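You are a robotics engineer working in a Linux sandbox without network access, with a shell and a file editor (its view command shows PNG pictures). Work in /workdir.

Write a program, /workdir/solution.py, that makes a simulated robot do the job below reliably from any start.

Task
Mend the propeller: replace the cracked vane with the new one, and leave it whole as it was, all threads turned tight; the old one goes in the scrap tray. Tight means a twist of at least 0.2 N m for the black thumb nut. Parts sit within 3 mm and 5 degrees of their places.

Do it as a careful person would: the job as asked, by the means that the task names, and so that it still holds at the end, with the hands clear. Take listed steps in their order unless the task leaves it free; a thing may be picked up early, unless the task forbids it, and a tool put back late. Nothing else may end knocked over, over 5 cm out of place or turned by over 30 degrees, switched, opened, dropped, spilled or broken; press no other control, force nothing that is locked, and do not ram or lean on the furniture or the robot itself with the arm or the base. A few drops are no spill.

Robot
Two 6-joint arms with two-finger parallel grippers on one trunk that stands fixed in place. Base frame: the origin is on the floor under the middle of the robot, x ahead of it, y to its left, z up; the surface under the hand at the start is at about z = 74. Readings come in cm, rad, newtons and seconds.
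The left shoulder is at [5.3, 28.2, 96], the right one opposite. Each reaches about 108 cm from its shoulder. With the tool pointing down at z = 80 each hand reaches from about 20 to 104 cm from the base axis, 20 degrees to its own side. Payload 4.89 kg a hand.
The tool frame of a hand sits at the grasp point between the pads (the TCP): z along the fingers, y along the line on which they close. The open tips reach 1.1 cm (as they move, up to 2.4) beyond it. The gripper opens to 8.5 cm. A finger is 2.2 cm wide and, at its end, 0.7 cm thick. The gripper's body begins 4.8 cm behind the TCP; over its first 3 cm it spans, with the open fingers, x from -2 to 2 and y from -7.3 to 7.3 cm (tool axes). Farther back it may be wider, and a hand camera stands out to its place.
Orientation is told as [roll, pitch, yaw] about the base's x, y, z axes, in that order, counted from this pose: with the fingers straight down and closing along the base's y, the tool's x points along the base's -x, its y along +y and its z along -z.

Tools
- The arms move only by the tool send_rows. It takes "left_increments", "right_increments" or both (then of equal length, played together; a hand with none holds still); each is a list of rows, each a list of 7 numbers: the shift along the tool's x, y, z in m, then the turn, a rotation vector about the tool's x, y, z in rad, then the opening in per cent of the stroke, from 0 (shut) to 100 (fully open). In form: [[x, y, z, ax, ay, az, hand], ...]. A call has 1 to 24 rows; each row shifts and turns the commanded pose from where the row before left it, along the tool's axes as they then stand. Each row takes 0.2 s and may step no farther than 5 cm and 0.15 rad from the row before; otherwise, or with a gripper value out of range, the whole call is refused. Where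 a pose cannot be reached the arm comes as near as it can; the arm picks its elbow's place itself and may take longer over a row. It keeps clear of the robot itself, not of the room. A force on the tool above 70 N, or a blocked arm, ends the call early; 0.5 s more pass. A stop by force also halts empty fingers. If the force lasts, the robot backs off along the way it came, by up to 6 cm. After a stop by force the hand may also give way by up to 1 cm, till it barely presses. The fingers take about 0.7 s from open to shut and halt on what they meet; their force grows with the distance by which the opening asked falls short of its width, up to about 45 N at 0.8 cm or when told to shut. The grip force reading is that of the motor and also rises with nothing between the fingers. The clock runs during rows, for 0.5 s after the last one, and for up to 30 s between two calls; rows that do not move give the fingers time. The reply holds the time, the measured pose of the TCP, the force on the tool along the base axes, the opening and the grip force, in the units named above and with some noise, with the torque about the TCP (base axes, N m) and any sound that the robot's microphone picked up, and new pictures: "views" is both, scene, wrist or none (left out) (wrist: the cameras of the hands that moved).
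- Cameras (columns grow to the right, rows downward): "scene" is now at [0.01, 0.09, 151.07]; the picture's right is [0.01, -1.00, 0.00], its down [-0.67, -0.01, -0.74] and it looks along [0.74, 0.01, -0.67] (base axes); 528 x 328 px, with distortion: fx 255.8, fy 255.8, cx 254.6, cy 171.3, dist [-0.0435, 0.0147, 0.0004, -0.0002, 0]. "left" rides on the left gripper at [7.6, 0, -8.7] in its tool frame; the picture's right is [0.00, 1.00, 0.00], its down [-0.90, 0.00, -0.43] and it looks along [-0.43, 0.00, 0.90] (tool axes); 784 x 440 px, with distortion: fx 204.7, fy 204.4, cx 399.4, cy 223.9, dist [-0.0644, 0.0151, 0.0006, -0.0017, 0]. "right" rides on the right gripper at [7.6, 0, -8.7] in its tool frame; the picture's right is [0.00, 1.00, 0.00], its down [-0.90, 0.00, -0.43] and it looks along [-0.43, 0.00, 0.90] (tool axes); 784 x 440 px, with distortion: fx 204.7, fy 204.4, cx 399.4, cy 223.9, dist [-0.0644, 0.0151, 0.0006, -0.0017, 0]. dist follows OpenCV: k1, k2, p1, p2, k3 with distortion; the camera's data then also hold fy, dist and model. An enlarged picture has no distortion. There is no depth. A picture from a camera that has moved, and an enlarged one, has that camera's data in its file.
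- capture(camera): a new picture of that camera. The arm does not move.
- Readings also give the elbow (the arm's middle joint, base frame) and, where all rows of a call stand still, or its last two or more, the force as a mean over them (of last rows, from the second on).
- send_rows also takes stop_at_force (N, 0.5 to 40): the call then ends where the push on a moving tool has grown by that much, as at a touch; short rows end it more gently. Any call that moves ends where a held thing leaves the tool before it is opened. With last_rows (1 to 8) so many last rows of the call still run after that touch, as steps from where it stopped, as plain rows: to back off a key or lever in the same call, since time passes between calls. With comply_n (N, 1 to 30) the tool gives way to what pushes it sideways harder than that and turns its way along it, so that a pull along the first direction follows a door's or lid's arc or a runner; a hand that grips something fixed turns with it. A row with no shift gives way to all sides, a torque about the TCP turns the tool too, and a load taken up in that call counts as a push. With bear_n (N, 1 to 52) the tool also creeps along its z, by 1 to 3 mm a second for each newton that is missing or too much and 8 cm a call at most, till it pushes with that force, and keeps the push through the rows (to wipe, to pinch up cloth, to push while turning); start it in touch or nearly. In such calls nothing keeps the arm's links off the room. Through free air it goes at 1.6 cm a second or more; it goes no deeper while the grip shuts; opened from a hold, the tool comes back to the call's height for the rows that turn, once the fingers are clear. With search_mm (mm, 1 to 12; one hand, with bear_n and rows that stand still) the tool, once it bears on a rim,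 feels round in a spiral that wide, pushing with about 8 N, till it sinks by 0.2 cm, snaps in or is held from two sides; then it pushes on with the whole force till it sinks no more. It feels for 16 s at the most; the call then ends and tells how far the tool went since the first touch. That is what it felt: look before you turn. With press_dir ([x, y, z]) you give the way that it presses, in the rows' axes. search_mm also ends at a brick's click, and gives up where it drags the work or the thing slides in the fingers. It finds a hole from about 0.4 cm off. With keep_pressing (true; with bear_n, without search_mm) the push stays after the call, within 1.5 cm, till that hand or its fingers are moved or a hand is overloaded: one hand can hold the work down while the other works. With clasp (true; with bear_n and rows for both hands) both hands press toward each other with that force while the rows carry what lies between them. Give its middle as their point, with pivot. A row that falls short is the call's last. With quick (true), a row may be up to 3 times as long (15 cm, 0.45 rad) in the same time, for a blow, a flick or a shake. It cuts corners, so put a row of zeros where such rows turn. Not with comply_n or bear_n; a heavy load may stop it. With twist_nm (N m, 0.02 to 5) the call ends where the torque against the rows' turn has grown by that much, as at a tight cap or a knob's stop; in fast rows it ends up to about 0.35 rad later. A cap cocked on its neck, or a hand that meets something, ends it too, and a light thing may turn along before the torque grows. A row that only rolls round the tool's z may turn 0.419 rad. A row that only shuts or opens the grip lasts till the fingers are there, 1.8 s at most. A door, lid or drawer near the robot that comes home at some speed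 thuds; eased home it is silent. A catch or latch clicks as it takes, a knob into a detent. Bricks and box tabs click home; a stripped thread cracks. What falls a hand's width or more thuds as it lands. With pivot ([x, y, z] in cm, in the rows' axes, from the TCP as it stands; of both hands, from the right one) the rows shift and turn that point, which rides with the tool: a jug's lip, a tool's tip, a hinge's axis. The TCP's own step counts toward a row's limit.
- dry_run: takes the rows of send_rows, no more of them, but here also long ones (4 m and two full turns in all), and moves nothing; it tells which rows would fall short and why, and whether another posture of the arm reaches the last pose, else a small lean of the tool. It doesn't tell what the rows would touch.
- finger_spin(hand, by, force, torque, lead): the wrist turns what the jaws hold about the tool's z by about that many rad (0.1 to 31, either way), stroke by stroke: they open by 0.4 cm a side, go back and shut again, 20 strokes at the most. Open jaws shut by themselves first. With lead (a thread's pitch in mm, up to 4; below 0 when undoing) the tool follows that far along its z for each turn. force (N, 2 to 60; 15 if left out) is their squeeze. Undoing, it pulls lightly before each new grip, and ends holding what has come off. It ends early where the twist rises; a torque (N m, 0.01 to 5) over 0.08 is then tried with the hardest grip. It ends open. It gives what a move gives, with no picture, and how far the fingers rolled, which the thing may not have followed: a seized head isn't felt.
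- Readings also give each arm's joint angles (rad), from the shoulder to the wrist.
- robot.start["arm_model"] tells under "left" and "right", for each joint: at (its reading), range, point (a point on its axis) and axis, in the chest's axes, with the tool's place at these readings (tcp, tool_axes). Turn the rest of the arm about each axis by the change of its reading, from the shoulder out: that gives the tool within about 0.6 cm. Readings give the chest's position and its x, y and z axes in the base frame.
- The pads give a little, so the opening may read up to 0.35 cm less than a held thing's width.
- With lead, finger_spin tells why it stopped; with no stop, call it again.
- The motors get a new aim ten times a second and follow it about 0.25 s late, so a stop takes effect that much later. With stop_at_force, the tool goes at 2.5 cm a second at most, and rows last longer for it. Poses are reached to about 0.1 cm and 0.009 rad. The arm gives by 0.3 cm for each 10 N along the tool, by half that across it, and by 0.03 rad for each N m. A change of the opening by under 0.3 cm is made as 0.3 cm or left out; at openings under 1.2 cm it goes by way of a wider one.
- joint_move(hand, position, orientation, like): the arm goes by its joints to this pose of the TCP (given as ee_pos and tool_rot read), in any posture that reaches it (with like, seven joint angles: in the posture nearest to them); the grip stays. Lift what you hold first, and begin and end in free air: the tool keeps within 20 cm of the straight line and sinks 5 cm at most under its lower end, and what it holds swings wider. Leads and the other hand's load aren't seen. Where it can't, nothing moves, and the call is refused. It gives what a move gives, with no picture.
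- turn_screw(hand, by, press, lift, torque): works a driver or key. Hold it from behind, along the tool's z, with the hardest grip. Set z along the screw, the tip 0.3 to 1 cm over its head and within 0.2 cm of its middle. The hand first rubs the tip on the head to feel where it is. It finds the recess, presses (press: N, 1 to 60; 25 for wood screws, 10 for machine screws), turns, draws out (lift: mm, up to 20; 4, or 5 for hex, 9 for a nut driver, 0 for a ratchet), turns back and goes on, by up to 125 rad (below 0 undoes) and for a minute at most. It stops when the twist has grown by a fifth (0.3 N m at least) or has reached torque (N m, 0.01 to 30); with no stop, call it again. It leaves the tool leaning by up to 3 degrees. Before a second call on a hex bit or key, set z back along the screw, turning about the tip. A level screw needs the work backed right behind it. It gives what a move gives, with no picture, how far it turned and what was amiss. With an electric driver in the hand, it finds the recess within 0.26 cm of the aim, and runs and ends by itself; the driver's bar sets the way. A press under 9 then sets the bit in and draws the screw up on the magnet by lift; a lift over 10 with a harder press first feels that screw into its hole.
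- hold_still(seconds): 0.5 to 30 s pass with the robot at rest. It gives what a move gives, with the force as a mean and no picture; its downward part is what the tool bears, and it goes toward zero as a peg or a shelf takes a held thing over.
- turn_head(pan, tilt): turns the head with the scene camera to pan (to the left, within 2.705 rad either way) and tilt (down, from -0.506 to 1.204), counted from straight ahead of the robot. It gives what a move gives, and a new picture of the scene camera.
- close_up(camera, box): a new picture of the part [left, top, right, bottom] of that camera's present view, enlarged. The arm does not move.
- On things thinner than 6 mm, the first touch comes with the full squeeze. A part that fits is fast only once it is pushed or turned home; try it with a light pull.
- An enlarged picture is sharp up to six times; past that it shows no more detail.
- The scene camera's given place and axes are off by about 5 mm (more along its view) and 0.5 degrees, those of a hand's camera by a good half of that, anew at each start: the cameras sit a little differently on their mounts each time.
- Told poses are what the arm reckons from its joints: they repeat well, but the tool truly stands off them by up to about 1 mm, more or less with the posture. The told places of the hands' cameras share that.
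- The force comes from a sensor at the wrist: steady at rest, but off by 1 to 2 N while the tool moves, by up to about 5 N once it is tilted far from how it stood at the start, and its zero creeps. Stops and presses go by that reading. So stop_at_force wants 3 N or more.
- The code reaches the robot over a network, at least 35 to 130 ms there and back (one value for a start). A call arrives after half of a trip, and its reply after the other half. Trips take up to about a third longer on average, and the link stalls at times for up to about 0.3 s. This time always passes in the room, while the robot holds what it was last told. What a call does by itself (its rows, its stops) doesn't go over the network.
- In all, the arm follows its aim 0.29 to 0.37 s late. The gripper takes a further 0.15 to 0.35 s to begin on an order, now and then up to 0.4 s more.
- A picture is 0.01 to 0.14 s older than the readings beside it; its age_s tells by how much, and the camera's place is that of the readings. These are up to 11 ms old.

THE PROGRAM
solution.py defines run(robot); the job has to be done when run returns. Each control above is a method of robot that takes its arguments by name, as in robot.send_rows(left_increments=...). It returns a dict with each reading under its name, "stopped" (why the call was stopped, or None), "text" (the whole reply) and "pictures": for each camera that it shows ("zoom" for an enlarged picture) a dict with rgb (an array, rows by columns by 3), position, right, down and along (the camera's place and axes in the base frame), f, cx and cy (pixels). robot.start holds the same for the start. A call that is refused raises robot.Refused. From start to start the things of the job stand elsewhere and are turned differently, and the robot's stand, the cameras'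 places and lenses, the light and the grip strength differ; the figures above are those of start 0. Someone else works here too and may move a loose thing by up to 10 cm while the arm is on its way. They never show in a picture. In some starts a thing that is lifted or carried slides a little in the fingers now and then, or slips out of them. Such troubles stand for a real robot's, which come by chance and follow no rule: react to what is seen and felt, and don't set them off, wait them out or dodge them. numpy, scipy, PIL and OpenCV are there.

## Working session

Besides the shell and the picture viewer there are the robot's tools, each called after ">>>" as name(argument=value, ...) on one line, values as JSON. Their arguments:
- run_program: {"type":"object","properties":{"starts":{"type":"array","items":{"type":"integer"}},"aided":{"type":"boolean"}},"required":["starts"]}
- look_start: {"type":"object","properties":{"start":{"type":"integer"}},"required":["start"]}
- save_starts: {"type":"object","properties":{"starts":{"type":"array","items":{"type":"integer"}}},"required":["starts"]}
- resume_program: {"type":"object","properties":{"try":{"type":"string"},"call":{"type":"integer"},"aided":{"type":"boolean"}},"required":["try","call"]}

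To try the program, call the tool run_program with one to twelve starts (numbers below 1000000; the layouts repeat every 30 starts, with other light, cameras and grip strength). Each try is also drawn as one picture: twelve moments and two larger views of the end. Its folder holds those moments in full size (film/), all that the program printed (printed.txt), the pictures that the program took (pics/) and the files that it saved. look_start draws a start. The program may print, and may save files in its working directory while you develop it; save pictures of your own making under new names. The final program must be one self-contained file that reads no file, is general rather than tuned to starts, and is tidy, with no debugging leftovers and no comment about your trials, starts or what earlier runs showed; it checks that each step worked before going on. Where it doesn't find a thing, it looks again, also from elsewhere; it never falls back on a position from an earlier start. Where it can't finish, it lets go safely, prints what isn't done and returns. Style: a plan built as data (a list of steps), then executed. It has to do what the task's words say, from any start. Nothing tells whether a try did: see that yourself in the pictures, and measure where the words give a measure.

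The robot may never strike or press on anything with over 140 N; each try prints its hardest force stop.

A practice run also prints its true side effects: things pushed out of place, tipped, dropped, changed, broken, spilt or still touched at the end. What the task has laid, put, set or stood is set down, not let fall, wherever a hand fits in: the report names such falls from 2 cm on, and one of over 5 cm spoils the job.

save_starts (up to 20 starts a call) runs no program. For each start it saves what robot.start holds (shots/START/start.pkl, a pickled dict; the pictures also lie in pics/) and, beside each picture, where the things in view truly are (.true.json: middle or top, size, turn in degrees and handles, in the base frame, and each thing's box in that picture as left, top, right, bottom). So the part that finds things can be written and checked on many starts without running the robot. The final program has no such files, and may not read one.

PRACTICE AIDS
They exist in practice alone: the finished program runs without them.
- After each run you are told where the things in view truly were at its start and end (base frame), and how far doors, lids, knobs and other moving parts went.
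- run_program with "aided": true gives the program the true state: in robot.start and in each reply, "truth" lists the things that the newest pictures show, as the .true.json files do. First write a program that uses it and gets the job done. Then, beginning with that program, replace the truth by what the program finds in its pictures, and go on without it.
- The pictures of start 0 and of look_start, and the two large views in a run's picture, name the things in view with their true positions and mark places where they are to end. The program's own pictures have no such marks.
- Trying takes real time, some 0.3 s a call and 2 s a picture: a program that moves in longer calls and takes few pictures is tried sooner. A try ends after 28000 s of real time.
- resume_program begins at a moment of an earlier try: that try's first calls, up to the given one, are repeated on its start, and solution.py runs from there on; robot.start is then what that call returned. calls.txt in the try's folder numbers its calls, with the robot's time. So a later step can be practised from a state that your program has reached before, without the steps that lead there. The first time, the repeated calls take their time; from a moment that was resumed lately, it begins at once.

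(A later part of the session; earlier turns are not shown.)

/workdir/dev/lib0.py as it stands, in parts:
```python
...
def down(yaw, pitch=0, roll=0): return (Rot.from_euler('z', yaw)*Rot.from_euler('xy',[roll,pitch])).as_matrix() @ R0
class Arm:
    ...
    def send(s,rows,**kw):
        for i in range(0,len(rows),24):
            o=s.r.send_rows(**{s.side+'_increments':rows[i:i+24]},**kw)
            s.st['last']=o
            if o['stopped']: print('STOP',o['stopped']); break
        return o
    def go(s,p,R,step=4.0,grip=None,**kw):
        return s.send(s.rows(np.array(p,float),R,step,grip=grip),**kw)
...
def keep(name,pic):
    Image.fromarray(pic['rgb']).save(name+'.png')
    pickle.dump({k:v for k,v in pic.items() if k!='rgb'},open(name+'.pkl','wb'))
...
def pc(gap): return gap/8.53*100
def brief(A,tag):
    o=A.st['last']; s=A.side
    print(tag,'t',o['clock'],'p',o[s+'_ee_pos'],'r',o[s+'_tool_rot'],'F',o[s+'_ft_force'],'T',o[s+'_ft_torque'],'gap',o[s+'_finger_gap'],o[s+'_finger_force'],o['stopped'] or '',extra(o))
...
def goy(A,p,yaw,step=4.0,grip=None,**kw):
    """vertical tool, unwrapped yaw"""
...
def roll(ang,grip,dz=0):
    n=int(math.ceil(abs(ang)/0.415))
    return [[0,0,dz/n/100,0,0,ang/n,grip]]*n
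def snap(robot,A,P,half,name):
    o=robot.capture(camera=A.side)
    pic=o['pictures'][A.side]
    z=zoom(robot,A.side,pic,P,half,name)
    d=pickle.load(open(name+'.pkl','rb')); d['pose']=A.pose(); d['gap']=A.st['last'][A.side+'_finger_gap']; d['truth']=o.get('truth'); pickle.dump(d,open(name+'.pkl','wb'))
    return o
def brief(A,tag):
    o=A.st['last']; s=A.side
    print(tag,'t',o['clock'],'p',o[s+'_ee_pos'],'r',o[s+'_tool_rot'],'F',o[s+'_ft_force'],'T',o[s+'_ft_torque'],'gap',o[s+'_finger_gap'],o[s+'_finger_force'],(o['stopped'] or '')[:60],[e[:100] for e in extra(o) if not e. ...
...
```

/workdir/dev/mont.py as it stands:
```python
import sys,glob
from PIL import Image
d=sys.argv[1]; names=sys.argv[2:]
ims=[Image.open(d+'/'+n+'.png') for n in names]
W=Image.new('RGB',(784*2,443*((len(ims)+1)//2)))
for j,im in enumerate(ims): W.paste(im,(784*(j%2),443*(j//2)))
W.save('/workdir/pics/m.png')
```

>>> resume_program(try="007_start0", call=100, aided=true)

```text
start 0: the program ran to its end; ended at 380 s after 51 calls; force stops 0; side effects: rp plate is still touched; rp nut0 is still touched; picture: runs/013_start0/film.png
truly, at the start (base frame, cm): propeller hub middle [85.8, -5.6, 76.3], turned -124.0 degrees; vane middle [80.8, -12.9, 75.5], turned -124.0 degrees; vane middle [89.6, -13.5, 75.5], turned -64.0 degrees; vane middle [94.5, -6.2, 75.5], turned -4.0 degrees; vane middle [90.7, 1.7, 75.5], turned 56.0 degrees; vane middle [81.9, 2.3, 75.5], turned 116.0 degrees; vane middle [81.3, -35.5, 75.4], turned 0.0 degrees; clamp plate middle [85.8, -5.6, 77.2], turned -124.0 degrees; black thumb nut middle [85.5, -9.4, 78.0], turned -124.0 degrees; black thumb nut middle [89.2, -3.9, 78.0], turned -124.0 degrees; black thumb nut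 middle [82.6, -3.4, 78.0], turned -124.0 degrees; cracked vane middle [77.0, -4.9, 75.5], turned 176.0 degrees; scrap tray top [84.4, 40.5, 74.4], turned -113.0 degrees; scrap tray middle [84.4, 40.5, 75.7], turned -113.0 degrees
truly, at the end (base frame, cm): propeller hub middle [84.7, -5.9, 76.3], turned -114.0 degrees; vane middle [81.0, -13.9, 75.5], turned -115.0 degrees; vane middle [89.8, -13.1, 75.5], turned -55.0 degrees; vane middle [93.5, -4.9, 75.5], turned 6.0 degrees; vane middle [88.3, 2.2, 75.5], turned 66.0 degrees; vane middle [79.6, 1.3, 75.5], turned 125.0 degrees; vane middle [81.3, -35.5, 75.4], turned 0.0 degrees; clamp plate middle [84.8, -5.9, 77.3], turned -114.0 degrees; black thumb nut middle [81.3, -4.3, 78.0], turned 80.0 degrees; black thumb nut middle [66.0, -24.0, 75.1], turned 137.0 degrees; black thumb nut middle [71.0, -24.0, 75.1], turned 136.0 degrees; cracked vane middle [75.9, -6.7, 75.5], turned -175.0 degrees; scrap tray top [84.4, 40.5, 74.4], turned -113.0 degrees; scrap tray middle [84.4, 40.5, 75.7], turned -113.0 degrees; propeller leaflet middle [120.8, 8.8, 87.3], turned -105.0 degrees
4.37, 81.36] r [0.002, 0.004, -3.081] F [-0.2, 0.1, -0.1] T [-0.02, -0.02, 0.0] gap 3.38 0.0  []
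stroke 0 t 315.0 p [81.18, -4.36, 81.3] r [0.002, 0.0, -2.595] F [-0.8, -0.1, 2.9] T [0.0, -0.07, 0.03] gap 2.45 45.1  []
    stroke [([84.8, -5.6, 76.3], -109.0, 0), ([81.2, -4.4, 78.5], 122.0, 0)]
stroke 1 t 324.0 p [81.23, -4.37, 81.2] r [0.0, 0.002, -2.599] F [0.1, 0.0, 2.8] T [0.02, -0.03, 0.02] gap 2.41 45.0  []
    stroke [([84.8, -5.6, 76.3], -109.0, 0), ([81.2, -4.4, 78.5], 149.0, 0)]
stroke 2 t 333.2 p [81.18, -4.38, 80.99] r [0.002, 0.002, -2.597] F [-0.1, 0.4, 0.3] T [0.0, -0.03, 0.02] gap 2.41 44.4  []
    stroke [([84.8, -5.6, 76.3], -109.0, 0), ([81.2, -4.4, 78.4], 177.0, 0)]
stroke 3 t 342.0 p [81.2, -4.34, 80.84] r [0.002, 0.003, -2.595] F [-0.3, 0.1, 0.2] T [0.02, 0.03, 0.02] gap 2.41 45.1  []
    stroke [([84.8, -5.6, 76.3], -109.0, 0), ([81.2, -4.4, 78.3], -156.0, 0)]
stroke 4 t 350.9 p [81.18, -4.36, 80.7] r [0.002, 0.0, -2.597] F [-0.5, 0.5, 2.3] T [-0.06, -0.01, 0.01] gap 2.45 45.0  []
    stroke [([84.8, -5.6, 76.3], -109.0, 0), ([81.2, -4.4, 78.2], -128.0, 0)]
stroke 5 t 360.1 p [81.19, -4.38, 80.6] r [0.002, 0.002, -2.597] F [-0.1, -0.2, 2.5] T [0.09, 0.01, 0.02] gap 2.45 44.7  []
    stroke [([84.8, -5.6, 76.3], -109.0, 0), ([81.2, -4.4, 78.1], -101.0, 0)]
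STOP stopped in row 8 (right hand): the torque grew by the amount asked; the commanded pose is now the measured one
stroke 6 t 367.7 p [81.24, -4.32, 80.46] r [0.0, 0.0, 0.567] F [-0.2, -0.1, 0.0] T [-0.02, -0.04, -0.12] gap 2.41 45.1 stopped in row 8 (right hand): the torque grew by the amount []
    stroke [([84.7, -5.9, 76.3], -114.0, 0), ([81.2, -4.3, 78.0], 108.0, 0)]
press t 369.2 p [81.25, -4.29, 80.45] r [-0.003, -0.002, 0.576] F [-6.2, -2.5, 19.8] T [-0.09, 0.09, -0.05] gap 2.41 45.0  []
tight t 373.6 p [81.31, -4.28, 80.39] r [-0.002, -0.003, 0.222] F [-6.0, -2.9, 19.5] T [-0.18, 0.05, 0.09] gap 2.41 44.8  []
    tight [([84.7, -5.9, 76.3], -114.0, 0), ([81.2, -4.3, 78.0], 91.0, 0)]
press t 375.2 p [81.36, -4.26, 80.19] r [-0.002, -0.014, 0.212] F [-6.3, -3.3, 31.4] T [-0.1, 0.08, -0.05] gap 2.38 44.7  []
STOP stopped in row 12 (right hand): the torque grew by the amount asked; the commanded pose is now the measured one
tight t 379.6 p [81.5, -4.33, 79.36] r [0.0, -0.009, -0.119] F [-2.3, -0.4, 3.9] T [-0.04, 0.03, -0.15] gap 2.41 44.6 stopped in row 12 (right hand): the torque grew by the amoun []
    tight [([84.7, -5.9, 76.3], -114.0, 0), ([81.3, -4.3, 78.0], 80.0, 0)]
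```

```bash
cd /workdir; head -24 runs/013_start0/printed.txt | cut -c1-420; python dev/mont.py runs/013_start0 n0 n1 n2 n3 n4
```

```text
at nut t 287.2 p [76.02, -23.97, 77.89] r [-0.007, 0.002, 0.499] F [-0.1, -0.3, -0.2] T [0.03, -0.01, 0.01] gap 3.56 0.2  []
grip t 289.0 p [76.02, -23.97, 77.89] r [-0.007, 0.002, 0.499] F [0.0, -0.4, -0.1] T [0.05, 0.0, 0.01] gap 2.45 45.0  []
above t 293.1 p [81.07, -4.37, 84.03] r [0.004, 0.005, -0.331] F [-0.1, 0.1, -0.6] T [-0.01, -0.03, -0.01] gap 2.45 44.7  []
near t 294.9 p [81.26, -4.31, 82.79] r [-0.002, -0.003, -0.33] F [-0.5, -0.1, -0.2] T [0.01, -0.07, 0.01] gap 2.45 44.8  []
STOP stopped in row 8 (right hand): the force on the tool changed by as much as was asked; the commanded pose now lies on the row's line, as far along as the tool got
touch t 297.8 p [81.26, -4.34, 82.37] r [-0.002, -0.003, -0.33] F [-0.7, -1.0, 0.8] T [0.02, 0.01, 0.01] gap 2.45 44.8 stopped in row 8 (right hand): the force on the tool changed []
    touch [([84.8, -5.6, 76.3], -108.0, 0), ([81.2, -4.4, 79.6], 94.0, 0)]
STOP stopped in row 3 (right hand): it sank and bears again, or is held from two sides; the commanded pose is now the measured one
search t 301.9 p [81.21, -4.34, 81.39] r [0.0, -0.003, -0.33] F [0.5, 0.5, 0.9] T [-0.02, 0.0, 0.0] gap 2.45 45.0 stopped in row 3 (right hand): it sank and bears again, or i ['the right tool went since the first touch: [-0.06, -0.03, -0.96]']
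n force: [-1.34, -1.18, 3.83]
right_ft_torque: [-0.02, 0.0, 0.0]
right_finger_gap: 2.45
right_finger_force: 45.0
right_joint angles: [0.305, 1.011, 0.0, 0.899, 1.911, 1.574, 0.635]
right_elbow: [40.11, -30.5, 118.6]
right joints allow a turn about the tool's z of: [2.269, -3.665]
the right tool went since the first touch: [-0.06, -0.03, -0.96]
chest position: [0.01, 0.01, 96.0]
chest axes: [[1.0, 0.0, 0.0], [0.0, 1.0, 0.0], [0.0, 0.0, 1.0]]
head pan, tilt: [0.01, 0.737]
stopped in row 3 (right hand): it sank and bears again, or is held from two sides; the commanded pose is now the measured one
    search [([84.8, -5.6, 76.3], -109.0, 0), ([81.2, -4.4, 78.6], 94.0, 0)]
    released [([84.8, -5.6, 76.3], -109.0, 0), ([81.2, -4.4, 78.6], 94.0, 0)]
wound t 310.8 p [81.21, -4.37, 81.36] r [0.002, 0.004, -3.081] F [-0.2, 0.1, -0.1] T [-0.02, -0.02, 0.0] gap 3.38 0.0  []
```

View /workdir/pics/m.png

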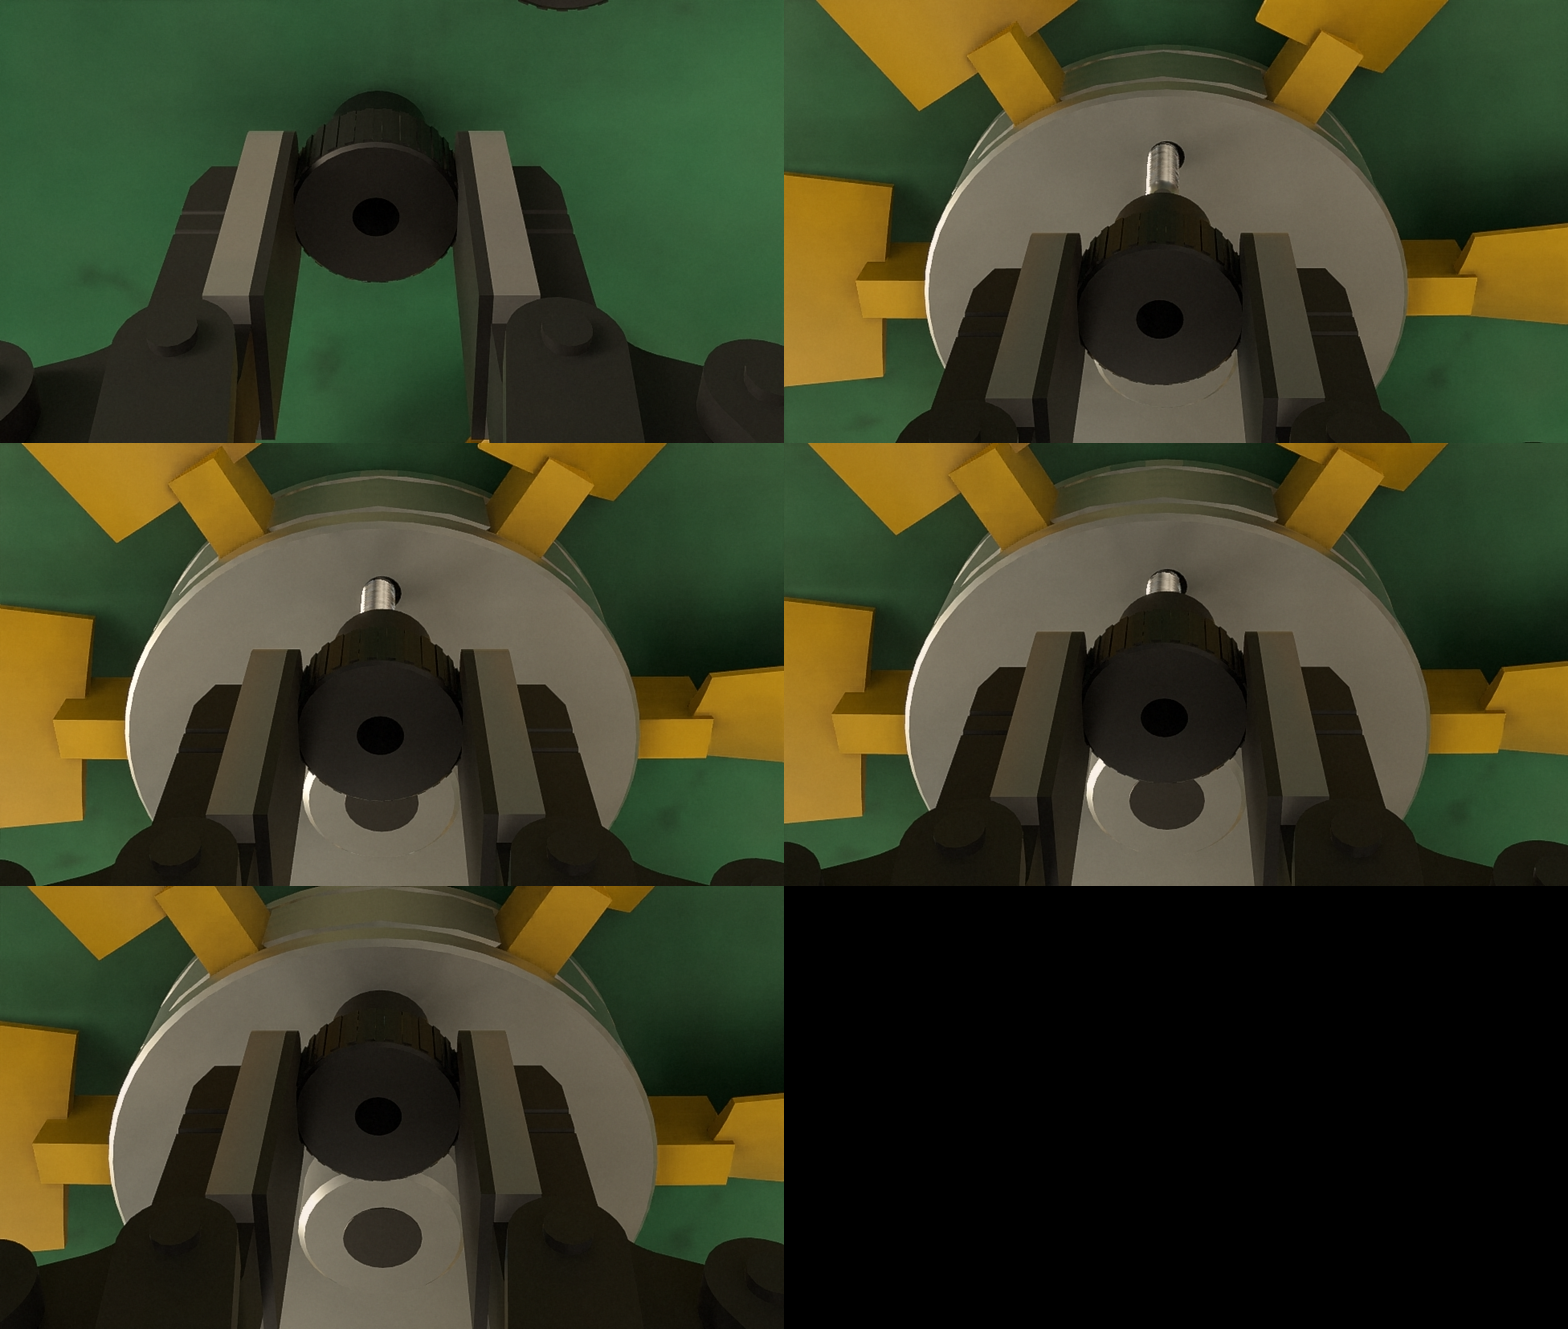

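```bash
cd /workdir; tail -16 runs/013_start0/calls.txt; cat > dev/e11.py <<'EOF'
def run(robot):
    st={'last':robot.hold_still(seconds=0.5)}
    R=Arm(robot,'right',st); R.grip=0
    def nuts():
        o=robot.capture(camera='right')
        return [(t['centre'],t['yaw']) for t in o['truth'] if 'centre' in t and ('hub' in t['name'] or ('nut' in t['name'] and t['centre'][1]>-15))]
    def tz(tag,n=4):
        T=[];F=[]
        for i in range(n):
            o=robot.hold_still(seconds=0.5); T.append(o['right_ft_torque']); F.append(o['right_mean force'])
        st['last']=o
        print(tag,o['clock'],o['right_ee_pos'],o['right_tool_rot'],'F',np.mean(F,0).round(1),'T',np.mean(T,0).round(3),'sd',np.std(T,0).round(3)[2],nuts())
    tz('begin',8)
    o=R.send([[0,0,0,0,0,0,0]]*3,bear_n=15,keep_pressing=True); tz('press')
    for k in range(14):
        o=R.send([[0,0,0,0,0,0.04,0]]*2,bear_n=15,keep_pressing=True); tz('turn')
EOF
cat dev/lib0.py dev/e11.py > solution.py
```

```text
136 342.1 s capture
137 346.3 s send_rows
138 350.9 s send_rows
139 351.1 s capture
140 355.4 s send_rows
141 360.1 s send_rows
142 360.2 s capture
143 364.5 s send_rows
144 367.7 s send_rows
145 367.8 s capture
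146 369.2 s send_rows
147 373.6 s send_rows
148 373.8 s capture
149 375.2 s send_rows
150 379.6 s send_rows
151 379.8 s capture
```

>>> resume_program(try="013_start0", call=145, aided=true)

```text
start 0: the program ran to its end; ended at 467 s after 100 calls; force stops 0; side effects: rp nut0 is still touched; picture: runs/014_start0/film.png
truly, at the start (base frame, cm): propeller hub middle [85.8, -5.6, 76.3], turned -124.0 degrees; vane middle [80.8, -12.9, 75.5], turned -124.0 degrees; vane middle [89.6, -13.5, 75.5], turned -64.0 degrees; vane middle [94.5, -6.2, 75.5], turned -4.0 degrees; vane middle [90.7, 1.7, 75.5], turned 56.0 degrees; vane middle [81.9, 2.3, 75.5], turned 116.0 degrees; vane middle [81.3, -35.5, 75.4], turned 0.0 degrees; clamp plate middle [85.8, -5.6, 77.2], turned -124.0 degrees; black thumb nut middle [85.5, -9.4, 78.0], turned -124.0 degrees; black thumb nut middle [89.2, -3.9, 78.0], turned -124.0 degrees; black thumb nut middle [82.6, -3.4, 78.0], turned -124.0 degrees; cracked vane middle [77.0, -4.9, 75.5], turned 176.0 degrees; scrap tray top [84.4, 40.5, 74.4], turned -113.0 degrees; scrap tray middle [84.4, 40.5, 75.7], turned -113.0 degrees
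truly, at the end (base frame, cm): propeller hub middle [84.7, -6.0, 76.3], turned -117.0 degrees; vane middle [80.6, -13.8, 75.5], turned -118.0 degrees; vane middle [89.5, -13.4, 75.5], turned -58.0 degrees; vane middle [93.5, -5.5, 75.5], turned 3.0 degrees; vane middle [88.7, 1.8, 75.5], turned 63.0 degrees; vane middle [80.0, 1.4, 75.5], turned 122.0 degrees; vane middle [81.3, -35.5, 75.4], turned 0.0 degrees; clamp plate middle [84.7, -6.0, 77.3], turned -117.0 degrees; black thumb nut middle [81.3, -4.2, 78.0], turned 51.0 degrees; black thumb nut middle [66.0, -24.0, 75.1], turned 137.0 degrees; black thumb nut middle [71.0, -24.0, 75.1], turned 136.0 degrees; cracked vane middle [75.9, -6.4, 75.5], turned -177.0 degrees; scrap tray top [84.4, 40.5, 74.4], turned -113.0 degrees; scrap tray middle [84.4, 40.5, 75.7], turned -113.0 degrees; propeller leaflet middle [120.8, 8.8, 87.3], turned -105.0 degrees
28, 80.45] [-0.002, -0.003, 0.576] F [-4.5 -2.  14.8] T [-0.058  0.03  -0.038] sd 0.011 [([84.7, -5.9, 76.3], -114.0), ([81.2, -4.3, 78.0], 109.0)]
turn 390.2 [81.29, -4.27, 80.45] [-0.002, -0.007, 0.494] F [-4.  -2.  14.5] T [-0.09   0.1   -0.018] sd 0.008 [([84.7, -5.9, 76.3], -114.0), ([81.2, -4.3, 78.0], 104.0)]
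turn 396.1 [81.32, -4.26, 80.47] [-0.002, -0.007, 0.417] F [-4.2 -1.7 14.3] T [-0.075  0.122 -0.01 ] sd 0.016 [([84.7, -5.8, 76.3], -114.0), ([81.2, -4.3, 78.0], 100.0)]
turn 402.1 [81.33, -4.26, 80.46] [0.0, -0.005, 0.335] F [-1.5 -1.7 13.7] T [-0.038 -0.01  -0.015] sd 0.027 [([84.7, -5.8, 76.3], -114.0), ([81.3, -4.3, 78.0], 96.0)]
turn 407.9 [81.34, -4.25, 80.46] [0.003, -0.007, 0.255] F [-2.  -1.9 15.5] T [-0.035  0.02  -0.005] sd 0.032 [([84.7, -5.8, 76.3], -114.0), ([81.3, -4.3, 78.0], 91.0)]
turn 413.8 [81.34, -4.25, 80.45] [0.002, -0.012, 0.175] F [-1.9  0.5 15.2] T [-0.07  -0.005  0.022] sd 0.026 [([84.7, -5.8, 76.3], -115.0), ([81.3, -4.3, 78.0], 87.0)]
turn 419.8 [81.35, -4.26, 80.45] [0.003, -0.01, 0.098] F [-1.6  0.6 15.2] T [-0.045  0.02   0.022] sd 0.019 [([84.7, -5.8, 76.3], -115.0), ([81.3, -4.3, 78.0], 83.0)]
turn 425.9 [81.37, -4.26, 80.44] [0.003, -0.007, 0.019] F [-1.5  0.3 15.2] T [0.    0.058 0.035] sd 0.017 [([84.8, -5.8, 76.3], -115.0), ([81.3, -4.3, 78.0], 79.0)]
turn 431.8 [81.36, -4.25, 80.41] [0.002, -0.004, -0.068] F [-1.9  0.6 15.2] T [-0.078 -0.01   0.02 ] sd 0.033 [([84.8, -5.8, 76.3], -115.0), ([81.3, -4.3, 78.0], 75.0)]
turn 437.6 [81.36, -4.25, 80.4] [0.005, -0.005, -0.146] F [-1.9 -1.6 13.9] T [-0.015 -0.038  0.012] sd 0.022 [([84.8, -5.8, 76.3], -115.0), ([81.3, -4.2, 78.0], 71.0)]
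turn 443.5 [81.38, -4.25, 80.39] [0.004, -0.007, -0.225] F [-1.5  0.6 15.3] T [-0.058 -0.008  0.053] sd 0.023 [([84.8, -5.8, 76.3], -115.0), ([81.3, -4.2, 78.0], 67.0)]
turn 449.4 [81.39, -4.25, 80.39] [0.004, -0.003, -0.3] F [-2.   0.7 15.7] T [-0.06  -0.042  0.032] sd 0.036 [([84.8, -5.8, 76.3], -115.0), ([81.3, -4.2, 78.0], 63.0)]
turn 455.3 [81.42, -4.26, 80.37] [0.003, -0.005, -0.38] F [-0.9  0.6 15.2] T [-0.085  0.01   0.07 ] sd 0.02 [([84.8, -5.9, 76.3], -116.0), ([81.4, -4.2, 78.0], 59.0)]
turn 461.2 [81.41, -4.25, 80.36] [0.004, -0.003, -0.464] F [ 0.7 -1.1 15.2] T [-0.092 -0.022  0.075] sd 0.032 [([84.8, -5.9, 76.3], -116.0), ([81.4, -4.2, 78.0], 55.0)]
turn 467.2 [81.38, -4.25, 80.34] [0.007, -0.007, -0.539] F [ 1.5  1.1 14.5] T [-0.15   0.002  0.085] sd 0.029 [([84.7, -6.0, 76.3], -117.0), ([81.3, -4.2, 78.0], 51.0)]
```

```bash
cd /workdir; cat runs/014_start0/printed.txt | cut -c1-260
```

```text
begin 378.2 [81.26, -4.29, 80.45] [0.0, 0.0, 0.576] F [-0.2 -0.5 -0.1] T [-0.024 -0.055 -0.032] sd 0.007 [([84.7, -5.9, 76.3], -114.0), ([81.2, -4.3, 78.0], 108.0)]
press 384.4 [81.27, -4.28, 80.45] [-0.002, -0.003, 0.576] F [-4.5 -2.  14.8] T [-0.058  0.03  -0.038] sd 0.011 [([84.7, -5.9, 76.3], -114.0), ([81.2, -4.3, 78.0], 109.0)]
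turn 390.2 [81.29, -4.27, 80.45] [-0.002, -0.007, 0.494] F [-4.  -2.  14.5] T [-0.09   0.1   -0.018] sd 0.008 [([84.7, -5.9, 76.3], -114.0), ([81.2, -4.3, 78.0], 104.0)]
turn 396.1 [81.32, -4.26, 80.47] [-0.002, -0.007, 0.417] F [-4.2 -1.7 14.3] T [-0.075  0.122 -0.01 ] sd 0.016 [([84.7, -5.8, 76.3], -114.0), ([81.2, -4.3, 78.0], 100.0)]
turn 402.1 [81.33, -4.26, 80.46] [0.0, -0.005, 0.335] F [-1.5 -1.7 13.7] T [-0.038 -0.01  -0.015] sd 0.027 [([84.7, -5.8, 76.3], -114.0), ([81.3, -4.3, 78.0], 96.0)]
turn 407.9 [81.34, -4.25, 80.46] [0.003, -0.007, 0.255] F [-2.  -1.9 15.5] T [-0.035  0.02  -0.005] sd 0.032 [([84.7, -5.8, 76.3], -114.0), ([81.3, -4.3, 78.0], 91.0)]
turn 413.8 [81.34, -4.25, 80.45] [0.002, -0.012, 0.175] F [-1.9  0.5 15.2] T [-0.07  -0.005  0.022] sd 0.026 [([84.7, -5.8, 76.3], -115.0), ([81.3, -4.3, 78.0], 87.0)]
turn 419.8 [81.35, -4.26, 80.45] [0.003, -0.01, 0.098] F [-1.6  0.6 15.2] T [-0.045  0.02   0.022] sd 0.019 [([84.7, -5.8, 76.3], -115.0), ([81.3, -4.3, 78.0], 83.0)]
turn 425.9 [81.37, -4.26, 80.44] [0.003, -0.007, 0.019] F [-1.5  0.3 15.2] T [0.    0.058 0.035] sd 0.017 [([84.8, -5.8, 76.3], -115.0), ([81.3, -4.3, 78.0], 79.0)]
turn 431.8 [81.36, -4.25, 80.41] [0.002, -0.004, -0.068] F [-1.9  0.6 15.2] T [-0.078 -0.01   0.02 ] sd 0.033 [([84.8, -5.8, 76.3], -115.0), ([81.3, -4.3, 78.0], 75.0)]
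turn 437.6 [81.36, -4.25, 80.4] [0.005, -0.005, -0.146] F [-1.9 -1.6 13.9] T [-0.015 -0.038  0.012] sd 0.022 [([84.8, -5.8, 76.3], -115.0), ([81.3, -4.2, 78.0], 71.0)]
turn 443.5 [81.38, -4.25, 80.39] [0.004, -0.007, -0.225] F [-1.5  0.6 15.3] T [-0.058 -0.008  0.053] sd 0.023 [([84.8, -5.8, 76.3], -115.0), ([81.3, -4.2, 78.0], 67.0)]
turn 449.4 [81.39, -4.25, 80.39] [0.004, -0.003, -0.3] F [-2.   0.7 15.7] T [-0.06  -0.042  0.032] sd 0.036 [([84.8, -5.8, 76.3], -115.0), ([81.3, -4.2, 78.0], 63.0)]
turn 455.3 [81.42, -4.26, 80.37] [0.003, -0.005, -0.38] F [-0.9  0.6 15.2] T [-0.085  0.01   0.07 ] sd 0.02 [([84.8, -5.9, 76.3], -116.0), ([81.4, -4.2, 78.0], 59.0)]
turn 461.2 [81.41, -4.25, 80.36] [0.004, -0.003, -0.464] F [ 0.7 -1.1 15.2] T [-0.092 -0.022  0.075] sd 0.032 [([84.8, -5.9, 76.3], -116.0), ([81.4, -4.2, 78.0], 55.0)]
turn 467.2 [81.38, -4.25, 80.34] [0.007, -0.007, -0.539] F [ 1.5  1.1 14.5] T [-0.15   0.002  0.085] sd 0.029 [([84.7, -6.0, 76.3], -117.0), ([81.3, -4.2, 78.0], 51.0)]
```

```bash
cd /workdir; cat > dev/e12.py <<'EOF'
def run(robot):
    st={'last':robot.hold_still(seconds=0.5)}
    R=Arm(robot,'right',st); R.grip=0; L=Arm(robot,'left',st)
    def nuts():
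        o=robot.capture(camera='right')
        return [(t['centre'],t['yaw']) for t in o['truth'] if 'centre' in t and ('hub' in t['name'] or ('nut' in t['name'] and t['centre'][1]>-15))]
    def tz(tag,n=2):
        T=[st['last']['right_ft_torque']];F=[]
        for i in range(n):
            o=robot.hold_still(seconds=0.5); T.append(o['right_ft_torque']); F.append(o['right_mean force'])
        st['last']=o
        print(tag,o['clock'],o['right_ee_pos'],o['right_tool_rot'],'F',np.mean(F,0).round(1),'Tz',[t[2] for t in T],'L',o['left_mean force'],nuts())
    R.grip=pc(3.4); R.send([[0,0,0,0,0,0,R.grip]]); tz('open',4)
    goy(R,[81.23,-4.32,80.45],2.9)
    a=math.radians(126)
    P=np.array([84.7+13.3*math.cos(a),-5.9+13.3*math.sin(a),76.1])
    RL=down(a-math.pi,pitch=-0.6)
    L.go(P+[-3,5,10],RL,grip=pc(7)); brief(L,'L above')
    L.go(P+[0,0,4],RL); brief(L,'L above')
    L.go(P+[0,0,0.6],RL,step=1); brief(L,'L low')
    d=RL.T@np.array([0,0,-0.001])
    L.send([[float(d[0]),float(d[1]),float(d[2]),0,0,0,L.grip]]*12,stop_at_force=4); brief(L,'L touch')
    snap(robot,L,[80,0,75],120,'b0'); o=robot.close_up(camera='scene',box=[200,80,330,220]); keep('b1',o['pictures']['zoom'])
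    R.grip=0; R.send([[0,0,0,0,0,0,0]]); tz('grip',4)
    for k in range(16):
        o=R.send([[0,0,0,0,0,0.06,0]]*2); tz('turn')
    snap(robot,L,[80,0,75],120,'b2')
    R.grip=pc(3.4); R.send([[0,0,0,0,0,0,R.grip]]); tz('open',4)
    R.send(roll(3.5,R.grip)); brief(R,'swing')
    R.send(roll(-3.5,R.grip)); brief(R,'swing')
EOF
cat dev/lib0.py dev/e12.py > solution.py
```

```text
(no output)
```

>>> resume_program(try="013_start0", call=145, aided=true)

```text
start 0: the program ran to its end; ended at 465 s after 95 calls; force stops 0; side effects: none; picture: runs/015_start0/film.png
truly, at the start (base frame, cm): propeller hub middle [85.8, -5.6, 76.3], turned -124.0 degrees; vane middle [80.8, -12.9, 75.5], turned -124.0 degrees; vane middle [89.6, -13.5, 75.5], turned -64.0 degrees; vane middle [94.5, -6.2, 75.5], turned -4.0 degrees; vane middle [90.7, 1.7, 75.5], turned 56.0 degrees; vane middle [81.9, 2.3, 75.5], turned 116.0 degrees; vane middle [81.3, -35.5, 75.4], turned 0.0 degrees; clamp plate middle [85.8, -5.6, 77.2], turned -124.0 degrees; black thumb nut middle [85.5, -9.4, 78.0], turned -124.0 degrees; black thumb nut middle [89.2, -3.9, 78.0], turned -124.0 degrees; black thumb nut middle [82.6, -3.4, 78.0], turned -124.0 degrees; cracked vane middle [77.0, -4.9, 75.5], turned 176.0 degrees; scrap tray top [84.4, 40.5, 74.4], turned -113.0 degrees; scrap tray middle [84.4, 40.5, 75.7], turned -113.0 degrees
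truly, at the end (base frame, cm): propeller hub middle [84.6, -6.5, 76.3], turned -120.0 degrees; vane middle [80.1, -14.2, 75.5], turned -121.0 degrees; vane middle [88.9, -14.2, 75.5], turned -61.0 degrees; vane middle [93.4, -6.4, 75.5], turned 1.0 degrees; vane middle [89.0, 1.1, 75.5], turned 60.0 degrees; vane middle [80.1, 1.0, 75.5], turned 122.0 degrees; vane middle [81.3, -35.5, 75.4], turned 0.0 degrees; clamp plate middle [84.6, -6.6, 77.3], turned -120.0 degrees; black thumb nut middle [81.3, -4.6, 78.0], turned 26.0 degrees; black thumb nut middle [66.0, -24.0, 75.1], turned 137.0 degrees; cracked vane middle [75.8, -6.5, 75.5], turned 180.0 degrees; scrap tray middle [84.4, 40.5, 75.7], turned -113.0 degrees; propeller leaflet middle [120.8, 8.8, 87.3], turned -105.0 degrees
.1] Tz [0.15, 0.06, 0.03] L [-3.08, -0.68, -0.9] [([84.6, -6.0, 76.3], -117.0), ([81.2, -4.3, 78.0], 75.0)]
turn 416.8 [81.26, -4.25, 80.29] [0.002, 0.0, 2.175] F [ 0.  -0.1 -0.4] Tz [0.21, 0.08, 0.04] L [-2.92, -0.69, -0.82] [([84.6, -6.0, 76.3], -118.0), ([81.2, -4.2, 78.0], 68.0)]
turn 420.4 [81.24, -4.29, 80.29] [0.002, -0.002, 2.056] F [-0.5 -0.1 -0. ] Tz [0.24, 0.1, 0.07] L [-2.82, -0.57, -0.82] [([84.5, -6.1, 76.3], -118.0), ([81.2, -4.3, 78.0], 61.0)]
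turn 424.1 [81.22, -4.27, 80.28] [0.002, -0.001, 1.937] F [-0.4  0.2 -0.2] Tz [0.27, 0.12, 0.08] L [-2.65, -0.34, -0.88] [([84.5, -6.1, 76.3], -119.0), ([81.2, -4.3, 78.0], 55.0)]
turn 427.8 [81.21, -4.26, 80.28] [0.002, 0.002, 1.82] F [-0.6 -0.3 -0.1] Tz [0.27, 0.16, 0.12] L [-2.39, -0.31, -0.82] [([84.5, -6.1, 76.3], -119.0), ([81.2, -4.2, 78.0], 49.0)]
turn 431.4 [81.21, -4.25, 80.28] [0.003, 0.0, 1.702] F [-0.4 -0.1  0.1] Tz [0.35, 0.16, 0.12] L [-2.29, 0.25, -0.89] [([84.5, -6.1, 76.3], -120.0), ([81.2, -4.2, 78.0], 43.0)]
turn 435.1 [81.21, -4.29, 80.28] [0.002, -0.002, 1.583] F [-1.7  2.3  0. ] Tz [0.38, 0.22, 0.1] L [-2.09, -0.67, -0.65] [([84.5, -6.1, 76.3], -120.0), ([81.2, -4.2, 78.0], 38.0)]
turn 438.7 [81.21, -4.28, 80.28] [0.001, 0.005, 1.459] F [-4.1  0.2  0.3] Tz [0.43, 0.23, 0.19] L [-1.05, -0.27, -0.86] [([84.5, -6.2, 76.3], -121.0), ([81.2, -4.2, 78.0], 32.0)]
turn 442.3 [81.2, -4.28, 80.27] [0.002, 0.005, 1.342] F [-4.4 -0.2  0.5] Tz [0.41, 0.29, 0.2] L [-0.63, -0.27, -0.96] [([84.5, -6.2, 76.3], -121.0), ([81.2, -4.2, 78.0], 27.0)]
turn 445.9 [81.19, -4.28, 80.26] [0.005, 0.007, 1.223] F [-5.3 -0.7  0.3] Tz [0.36, 0.25, 0.2] L [-0.55, -0.31, -1.0] [([84.5, -6.2, 76.3], -121.0), ([81.2, -4.2, 78.0], 26.0)]
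turn 449.5 [81.19, -4.26, 80.25] [0.002, 0.007, 1.101] F [-3.9  0.5  0.5] Tz [0.32, 0.23, 0.2] L [-0.61, -0.49, -0.88] [([84.5, -6.2, 76.3], -121.0), ([81.2, -4.2, 78.0], 26.0)]
turn 453.1 [81.18, -4.24, 80.25] [0.001, 0.007, 0.981] F [-1.7  0.4  0.2] Tz [0.43, 0.31, 0.25] L [-0.82, -0.76, -0.61] [([84.4, -6.2, 76.3], -121.0), ([81.2, -4.2, 78.0], 25.0)]
open 459.9 [81.27, -4.24, 80.26] [0.001, 0.007, 0.972] F [-1.4  1.5  0.6] Tz [0.0, 0.0, -0.01, -0.01, 0.0] L [-2.38, -0.86, -0.69] [([84.5, -6.2, 76.3], -120.0), ([81.2, -4.3, 78.0], 25.0)]
swing t 462.6 p [81.21, -4.28, 80.28] r [-0.002, -0.005, -2.522] F [-0.7, 1.2, -0.3] T [0.02, -0.04, 0.01] gap 3.35 0.1  []
swing t 465.2 p [81.29, -4.29, 80.26] r [-0.002, 0.005, 0.976] F [0.0, 0.0, -0.1] T [0.0, 0.0, -0.01] gap 3.35 0.1  []
```

```bash
cd /workdir; cat runs/015_start0/printed.txt | cut -c1-260; python dev/mont.py runs/015_start0 b0 b1 b2
```

```text
open 375.1 [81.25, -4.26, 80.57] [-0.002, -0.002, 0.576] F [-0.4  1.3  2.2] Tz [0.02, 0.01, 0.01, 0.0, 0.02] L [-1.07, -0.11, -1.31] [([84.7, -5.9, 76.3], -114.0), ([81.2, -4.3, 78.0], 108.0)]
L above t 381.8 p [73.88, 9.85, 86.09] r [0.004, -0.597, -0.943] F [-2.7, -0.3, -2.0] T [-0.12, -0.42, 0.19] gap 7.06 0.1  []
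L above t 383.2 p [76.86, 4.86, 80.14] r [-0.009, -0.602, -0.939] F [-2.7, 0.2, -1.9] T [-0.16, -0.4, 0.18] gap 7.06 0.1  []
L low t 384.9 p [76.91, 4.84, 76.68] r [0.007, -0.601, -0.948] F [-3.2, -0.1, -1.4] T [-0.08, -0.45, 0.22] gap 7.06 0.0  []
STOP stopped in row 12 (left hand): the force on the tool changed by as much as was asked; the commanded pose now lies on the row's line, as far along as the tool got
L touch t 387.8 p [76.94, 4.87, 75.97] r [0.004, -0.601, -0.946] F [-3.5, -1.3, -0.7] T [-0.05, -0.46, 0.28] gap 7.06 0.5 stopped in row 12 (left hand): the force on the tool changed []
grip 395.0 [81.25, -4.3, 80.3] [0.004, -0.002, 2.895] F [-0.  -0.4  0.3] Tz [0.0, -0.01, -0.02, -0.04, -0.03] L [-3.69, -1.04, -1.24] [([84.7, -5.9, 76.3], -114.0), ([81.2, -4.3, 78.0], 108.0)]
turn 398.6 [81.25, -4.3, 80.29] [0.003, -0.002, 2.778] F [-0.   0.3 -0.4] Tz [0.08, 0.01, 0.01] L [-3.73, -1.05, -1.24] [([84.7, -5.9, 76.3], -114.0), ([81.2, -4.3, 78.0], 102.0)]
turn 402.2 [81.25, -4.3, 80.29] [0.004, -0.002, 2.655] F [ 0.1  0.2 -0.1] Tz [0.13, 0.01, -0.01] L [-3.62, -0.99, -1.24] [([84.7, -5.9, 76.3], -114.0), ([81.2, -4.3, 78.0], 95.0)]
turn 405.8 [81.26, -4.27, 80.29] [0.003, 0.0, 2.534] F [ 0.1  0.8 -0.2] Tz [0.13, 0.04, 0.01] L [-3.63, -0.98, -1.19] [([84.6, -6.0, 76.3], -117.0), ([81.2, -4.3, 78.0], 88.0)]
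turn 409.4 [81.27, -4.26, 80.29] [0.004, 0.0, 2.419] F [-0.4  0.1 -0. ] Tz [0.14, 0.07, 0.04] L [-3.19, -0.65, -1.05] [([84.6, -6.0, 76.3], -117.0), ([81.2, -4.3, 78.0], 82.0)]
turn 413.0 [81.27, -4.26, 80.29] [0.003, 0.0, 2.297] F [-0.4  0.6 -0.1] Tz [0.15, 0.06, 0.03] L [-3.08, -0.68, -0.9] [([84.6, -6.0, 76.3], -117.0), ([81.2, -4.3, 78.0], 75.0)]
turn 416.8 [81.26, -4.25, 80.29] [0.002, 0.0, 2.175] F [ 0.  -0.1 -0.4] Tz [0.21, 0.08, 0.04] L [-2.92, -0.69, -0.82] [([84.6, -6.0, 76.3], -118.0), ([81.2, -4.2, 78.0], 68.0)]
turn 420.4 [81.24, -4.29, 80.29] [0.002, -0.002, 2.056] F [-0.5 -0.1 -0. ] Tz [0.24, 0.1, 0.07] L [-2.82, -0.57, -0.82] [([84.5, -6.1, 76.3], -118.0), ([81.2, -4.3, 78.0], 61.0)]
turn 424.1 [81.22, -4.27, 80.28] [0.002, -0.001, 1.937] F [-0.4  0.2 -0.2] Tz [0.27, 0.12, 0.08] L [-2.65, -0.34, -0.88] [([84.5, -6.1, 76.3], -119.0), ([81.2, -4.3, 78.0], 55.0)]
turn 427.8 [81.21, -4.26, 80.28] [0.002, 0.002, 1.82] F [-0.6 -0.3 -0.1] Tz [0.27, 0.16, 0.12] L [-2.39, -0.31, -0.82] [([84.5, -6.1, 76.3], -119.0), ([81.2, -4.2, 78.0], 49.0)]
turn 431.4 [81.21, -4.25, 80.28] [0.003, 0.0, 1.702] F [-0.4 -0.1  0.1] Tz [0.35, 0.16, 0.12] L [-2.29, 0.25, -0.89] [([84.5, -6.1, 76.3], -120.0), ([81.2, -4.2, 78.0], 43.0)]
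turn 435.1 [81.21, -4.29, 80.28] [0.002, -0.002, 1.583] F [-1.7  2.3  0. ] Tz [0.38, 0.22, 0.1] L [-2.09, -0.67, -0.65] [([84.5, -6.1, 76.3], -120.0), ([81.2, -4.2, 78.0], 38.0)]
turn 438.7 [81.21, -4.28, 80.28] [0.001, 0.005, 1.459] F [-4.1  0.2  0.3] Tz [0.43, 0.23, 0.19] L [-1.05, -0.27, -0.86] [([84.5, -6.2, 76.3], -121.0), ([81.2, -4.2, 78.0], 32.0)]
turn 442.3 [81.2, -4.28, 80.27] [0.002, 0.005, 1.342] F [-4.4 -0.2  0.5] Tz [0.41, 0.29, 0.2] L [-0.63, -0.27, -0.96] [([84.5, -6.2, 76.3], -121.0), ([81.2, -4.2, 78.0], 27.0)]
turn 445.9 [81.19, -4.28, 80.26] [0.005, 0.007, 1.223] F [-5.3 -0.7  0.3] Tz [0.36, 0.25, 0.2] L [-0.55, -0.31, -1.0] [([84.5, -6.2, 76.3], -121.0), ([81.2, -4.2, 78.0], 26.0)]
turn 449.5 [81.19, -4.26, 80.25] [0.002, 0.007, 1.101] F [-3.9  0.5  0.5] Tz [0.32, 0.23, 0.2] L [-0.61, -0.49, -0.88] [([84.5, -6.2, 76.3], -121.0), ([81.2, -4.2, 78.0], 26.0)]
turn 453.1 [81.18, -4.24, 80.25] [0.001, 0.007, 0.981] F [-1.7  0.4  0.2] Tz [0.43, 0.31, 0.25] L [-0.82, -0.76, -0.61] [([84.4, -6.2, 76.3], -121.0), ([81.2, -4.2, 78.0], 25.0)]
open 459.9 [81.27, -4.24, 80.26] [0.001, 0.007, 0.972] F [-1.4  1.5  0.6] Tz [0.0, 0.0, -0.01, -0.01, 0.0] L [-2.38, -0.86, -0.69] [([84.5, -6.2, 76.3], -120.0), ([81.2, -4.3, 78.0], 25.0)]
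swing t 462.6 p [81.21, -4.28, 80.28] r [-0.002, -0.005, -2.522] F [-0.7, 1.2, -0.3] T [0.02, -0.04, 0.01] gap 3.35 0.1  []
swing t 465.2 p [81.29, -4.29, 80.26] r [-0.002, 0.005, 0.976] F [0.0, 0.0, -0.1] T [0.0, 0.0, -0.01] gap 3.35 0.1  []
```

View /workdir/pics/m.png

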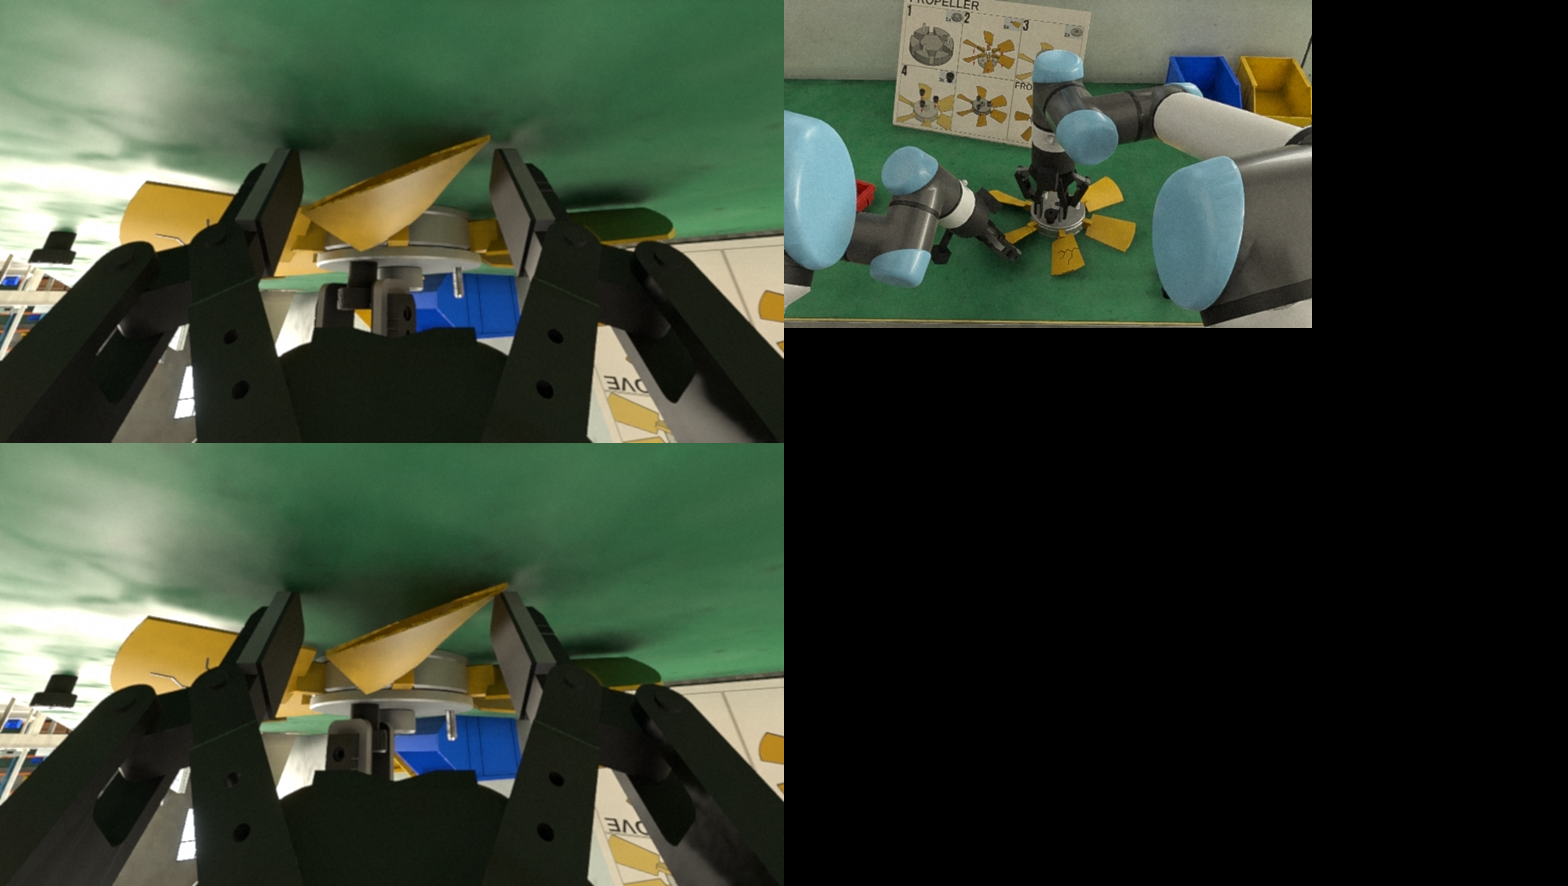

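```bash
cd /workdir; python - <<'EOF'
import pickle,numpy as np
from PIL import Image
W=Image.new('RGB',(392*5,220*6))
for s in range(30):
    d=pickle.load(open(f'shots/{s}/start.pkl','rb'))
    W.paste(Image.fromarray(d['pictures']['right']['rgb']).resize((392,220)),(392*(s%5),220*(s//5)))
W.save('pics/m.png')
print({k:(v if k!='rgb' else v.shape) for k,v in d['pictures']['right'].items()})
print([k for k in d]); print(d['arm_model']['right'])
EOF
```

```text
{'position': array([ 43.31, -37.09, 113.6 ]), 'right': array([-1.1e-03,  1.0e+00, -6.0e-04]), 'down': array([0.9021, 0.0012, 0.4315]), 'along': array([ 4.315e-01, -1.000e-04, -9.021e-01]), 'f': 204.7, 'cx': 399.4, 'cy': 223.9, 'fy': 204.4, 'dist': array([-0.0644,  0.0151,  0.0006, -0.0017,  0.    ]), 'model': 'radial', 'age_s': 0.02, 'rgb': (440, 784, 3)}
['stopped', 'text', 'clock', 'left_ee_pos', 'left_tool_rot', 'left_ft_force', 'left_ft_torque', 'left_finger_gap', 'left_finger_force', 'left_joint angles', 'left_elbow', 'right_ee_pos', 'right_tool_rot', 'right_ft_force', 'right_ft_torque', 'right_finger_gap', 'right_finger_force', 'right_joint angles', 'right_elbow', 'chest position', 'chest axes', 'head pan, tilt', 'pictures', 'arm_model']
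{'at': [-0.19199, -0.11781, 0.0, 1.91934, 1.8024, 1.57062, -0.19356], 'range': [[-2.96706, 2.96706], [-1.65806, 1.95477], [0.0, 0.0], [0.03491, 2.86234], [-1.15192, 4.76475], [-2.96706, 2.96706], [-3.05433, 3.05433]], 'point': [[6.0, -42.0, 0.0], [8.63, -28.45, 0.0], [8.63, -28.45, 0.0], [1.23, -40.36, 42.21], [38.69, -47.64, 33.24], [41.11, -35.18, 33.24], [50.94, -37.09, 23.25]], 'axis': [[0.0, 0.0, 1.0], [0.1909, 0.9816, 0.0], [0.0, 0.0, 0.0], [0.1909, 0.9816, 0.0], [-0.1909, -0.9816, 0.0], [-0.9816, 0.1909, -0.0008], [0.0008, 0.0, -1.0]], 'slides': [False, False, False, False, False, False, False], 'tcp': [50.95, -37.09, 9.04], 'tool_axes': [[-1.0, -0.0014, -0.0008], [-0.0015, 1.0, 0.0], [0.0008, 0.0, -1.0]]}
```

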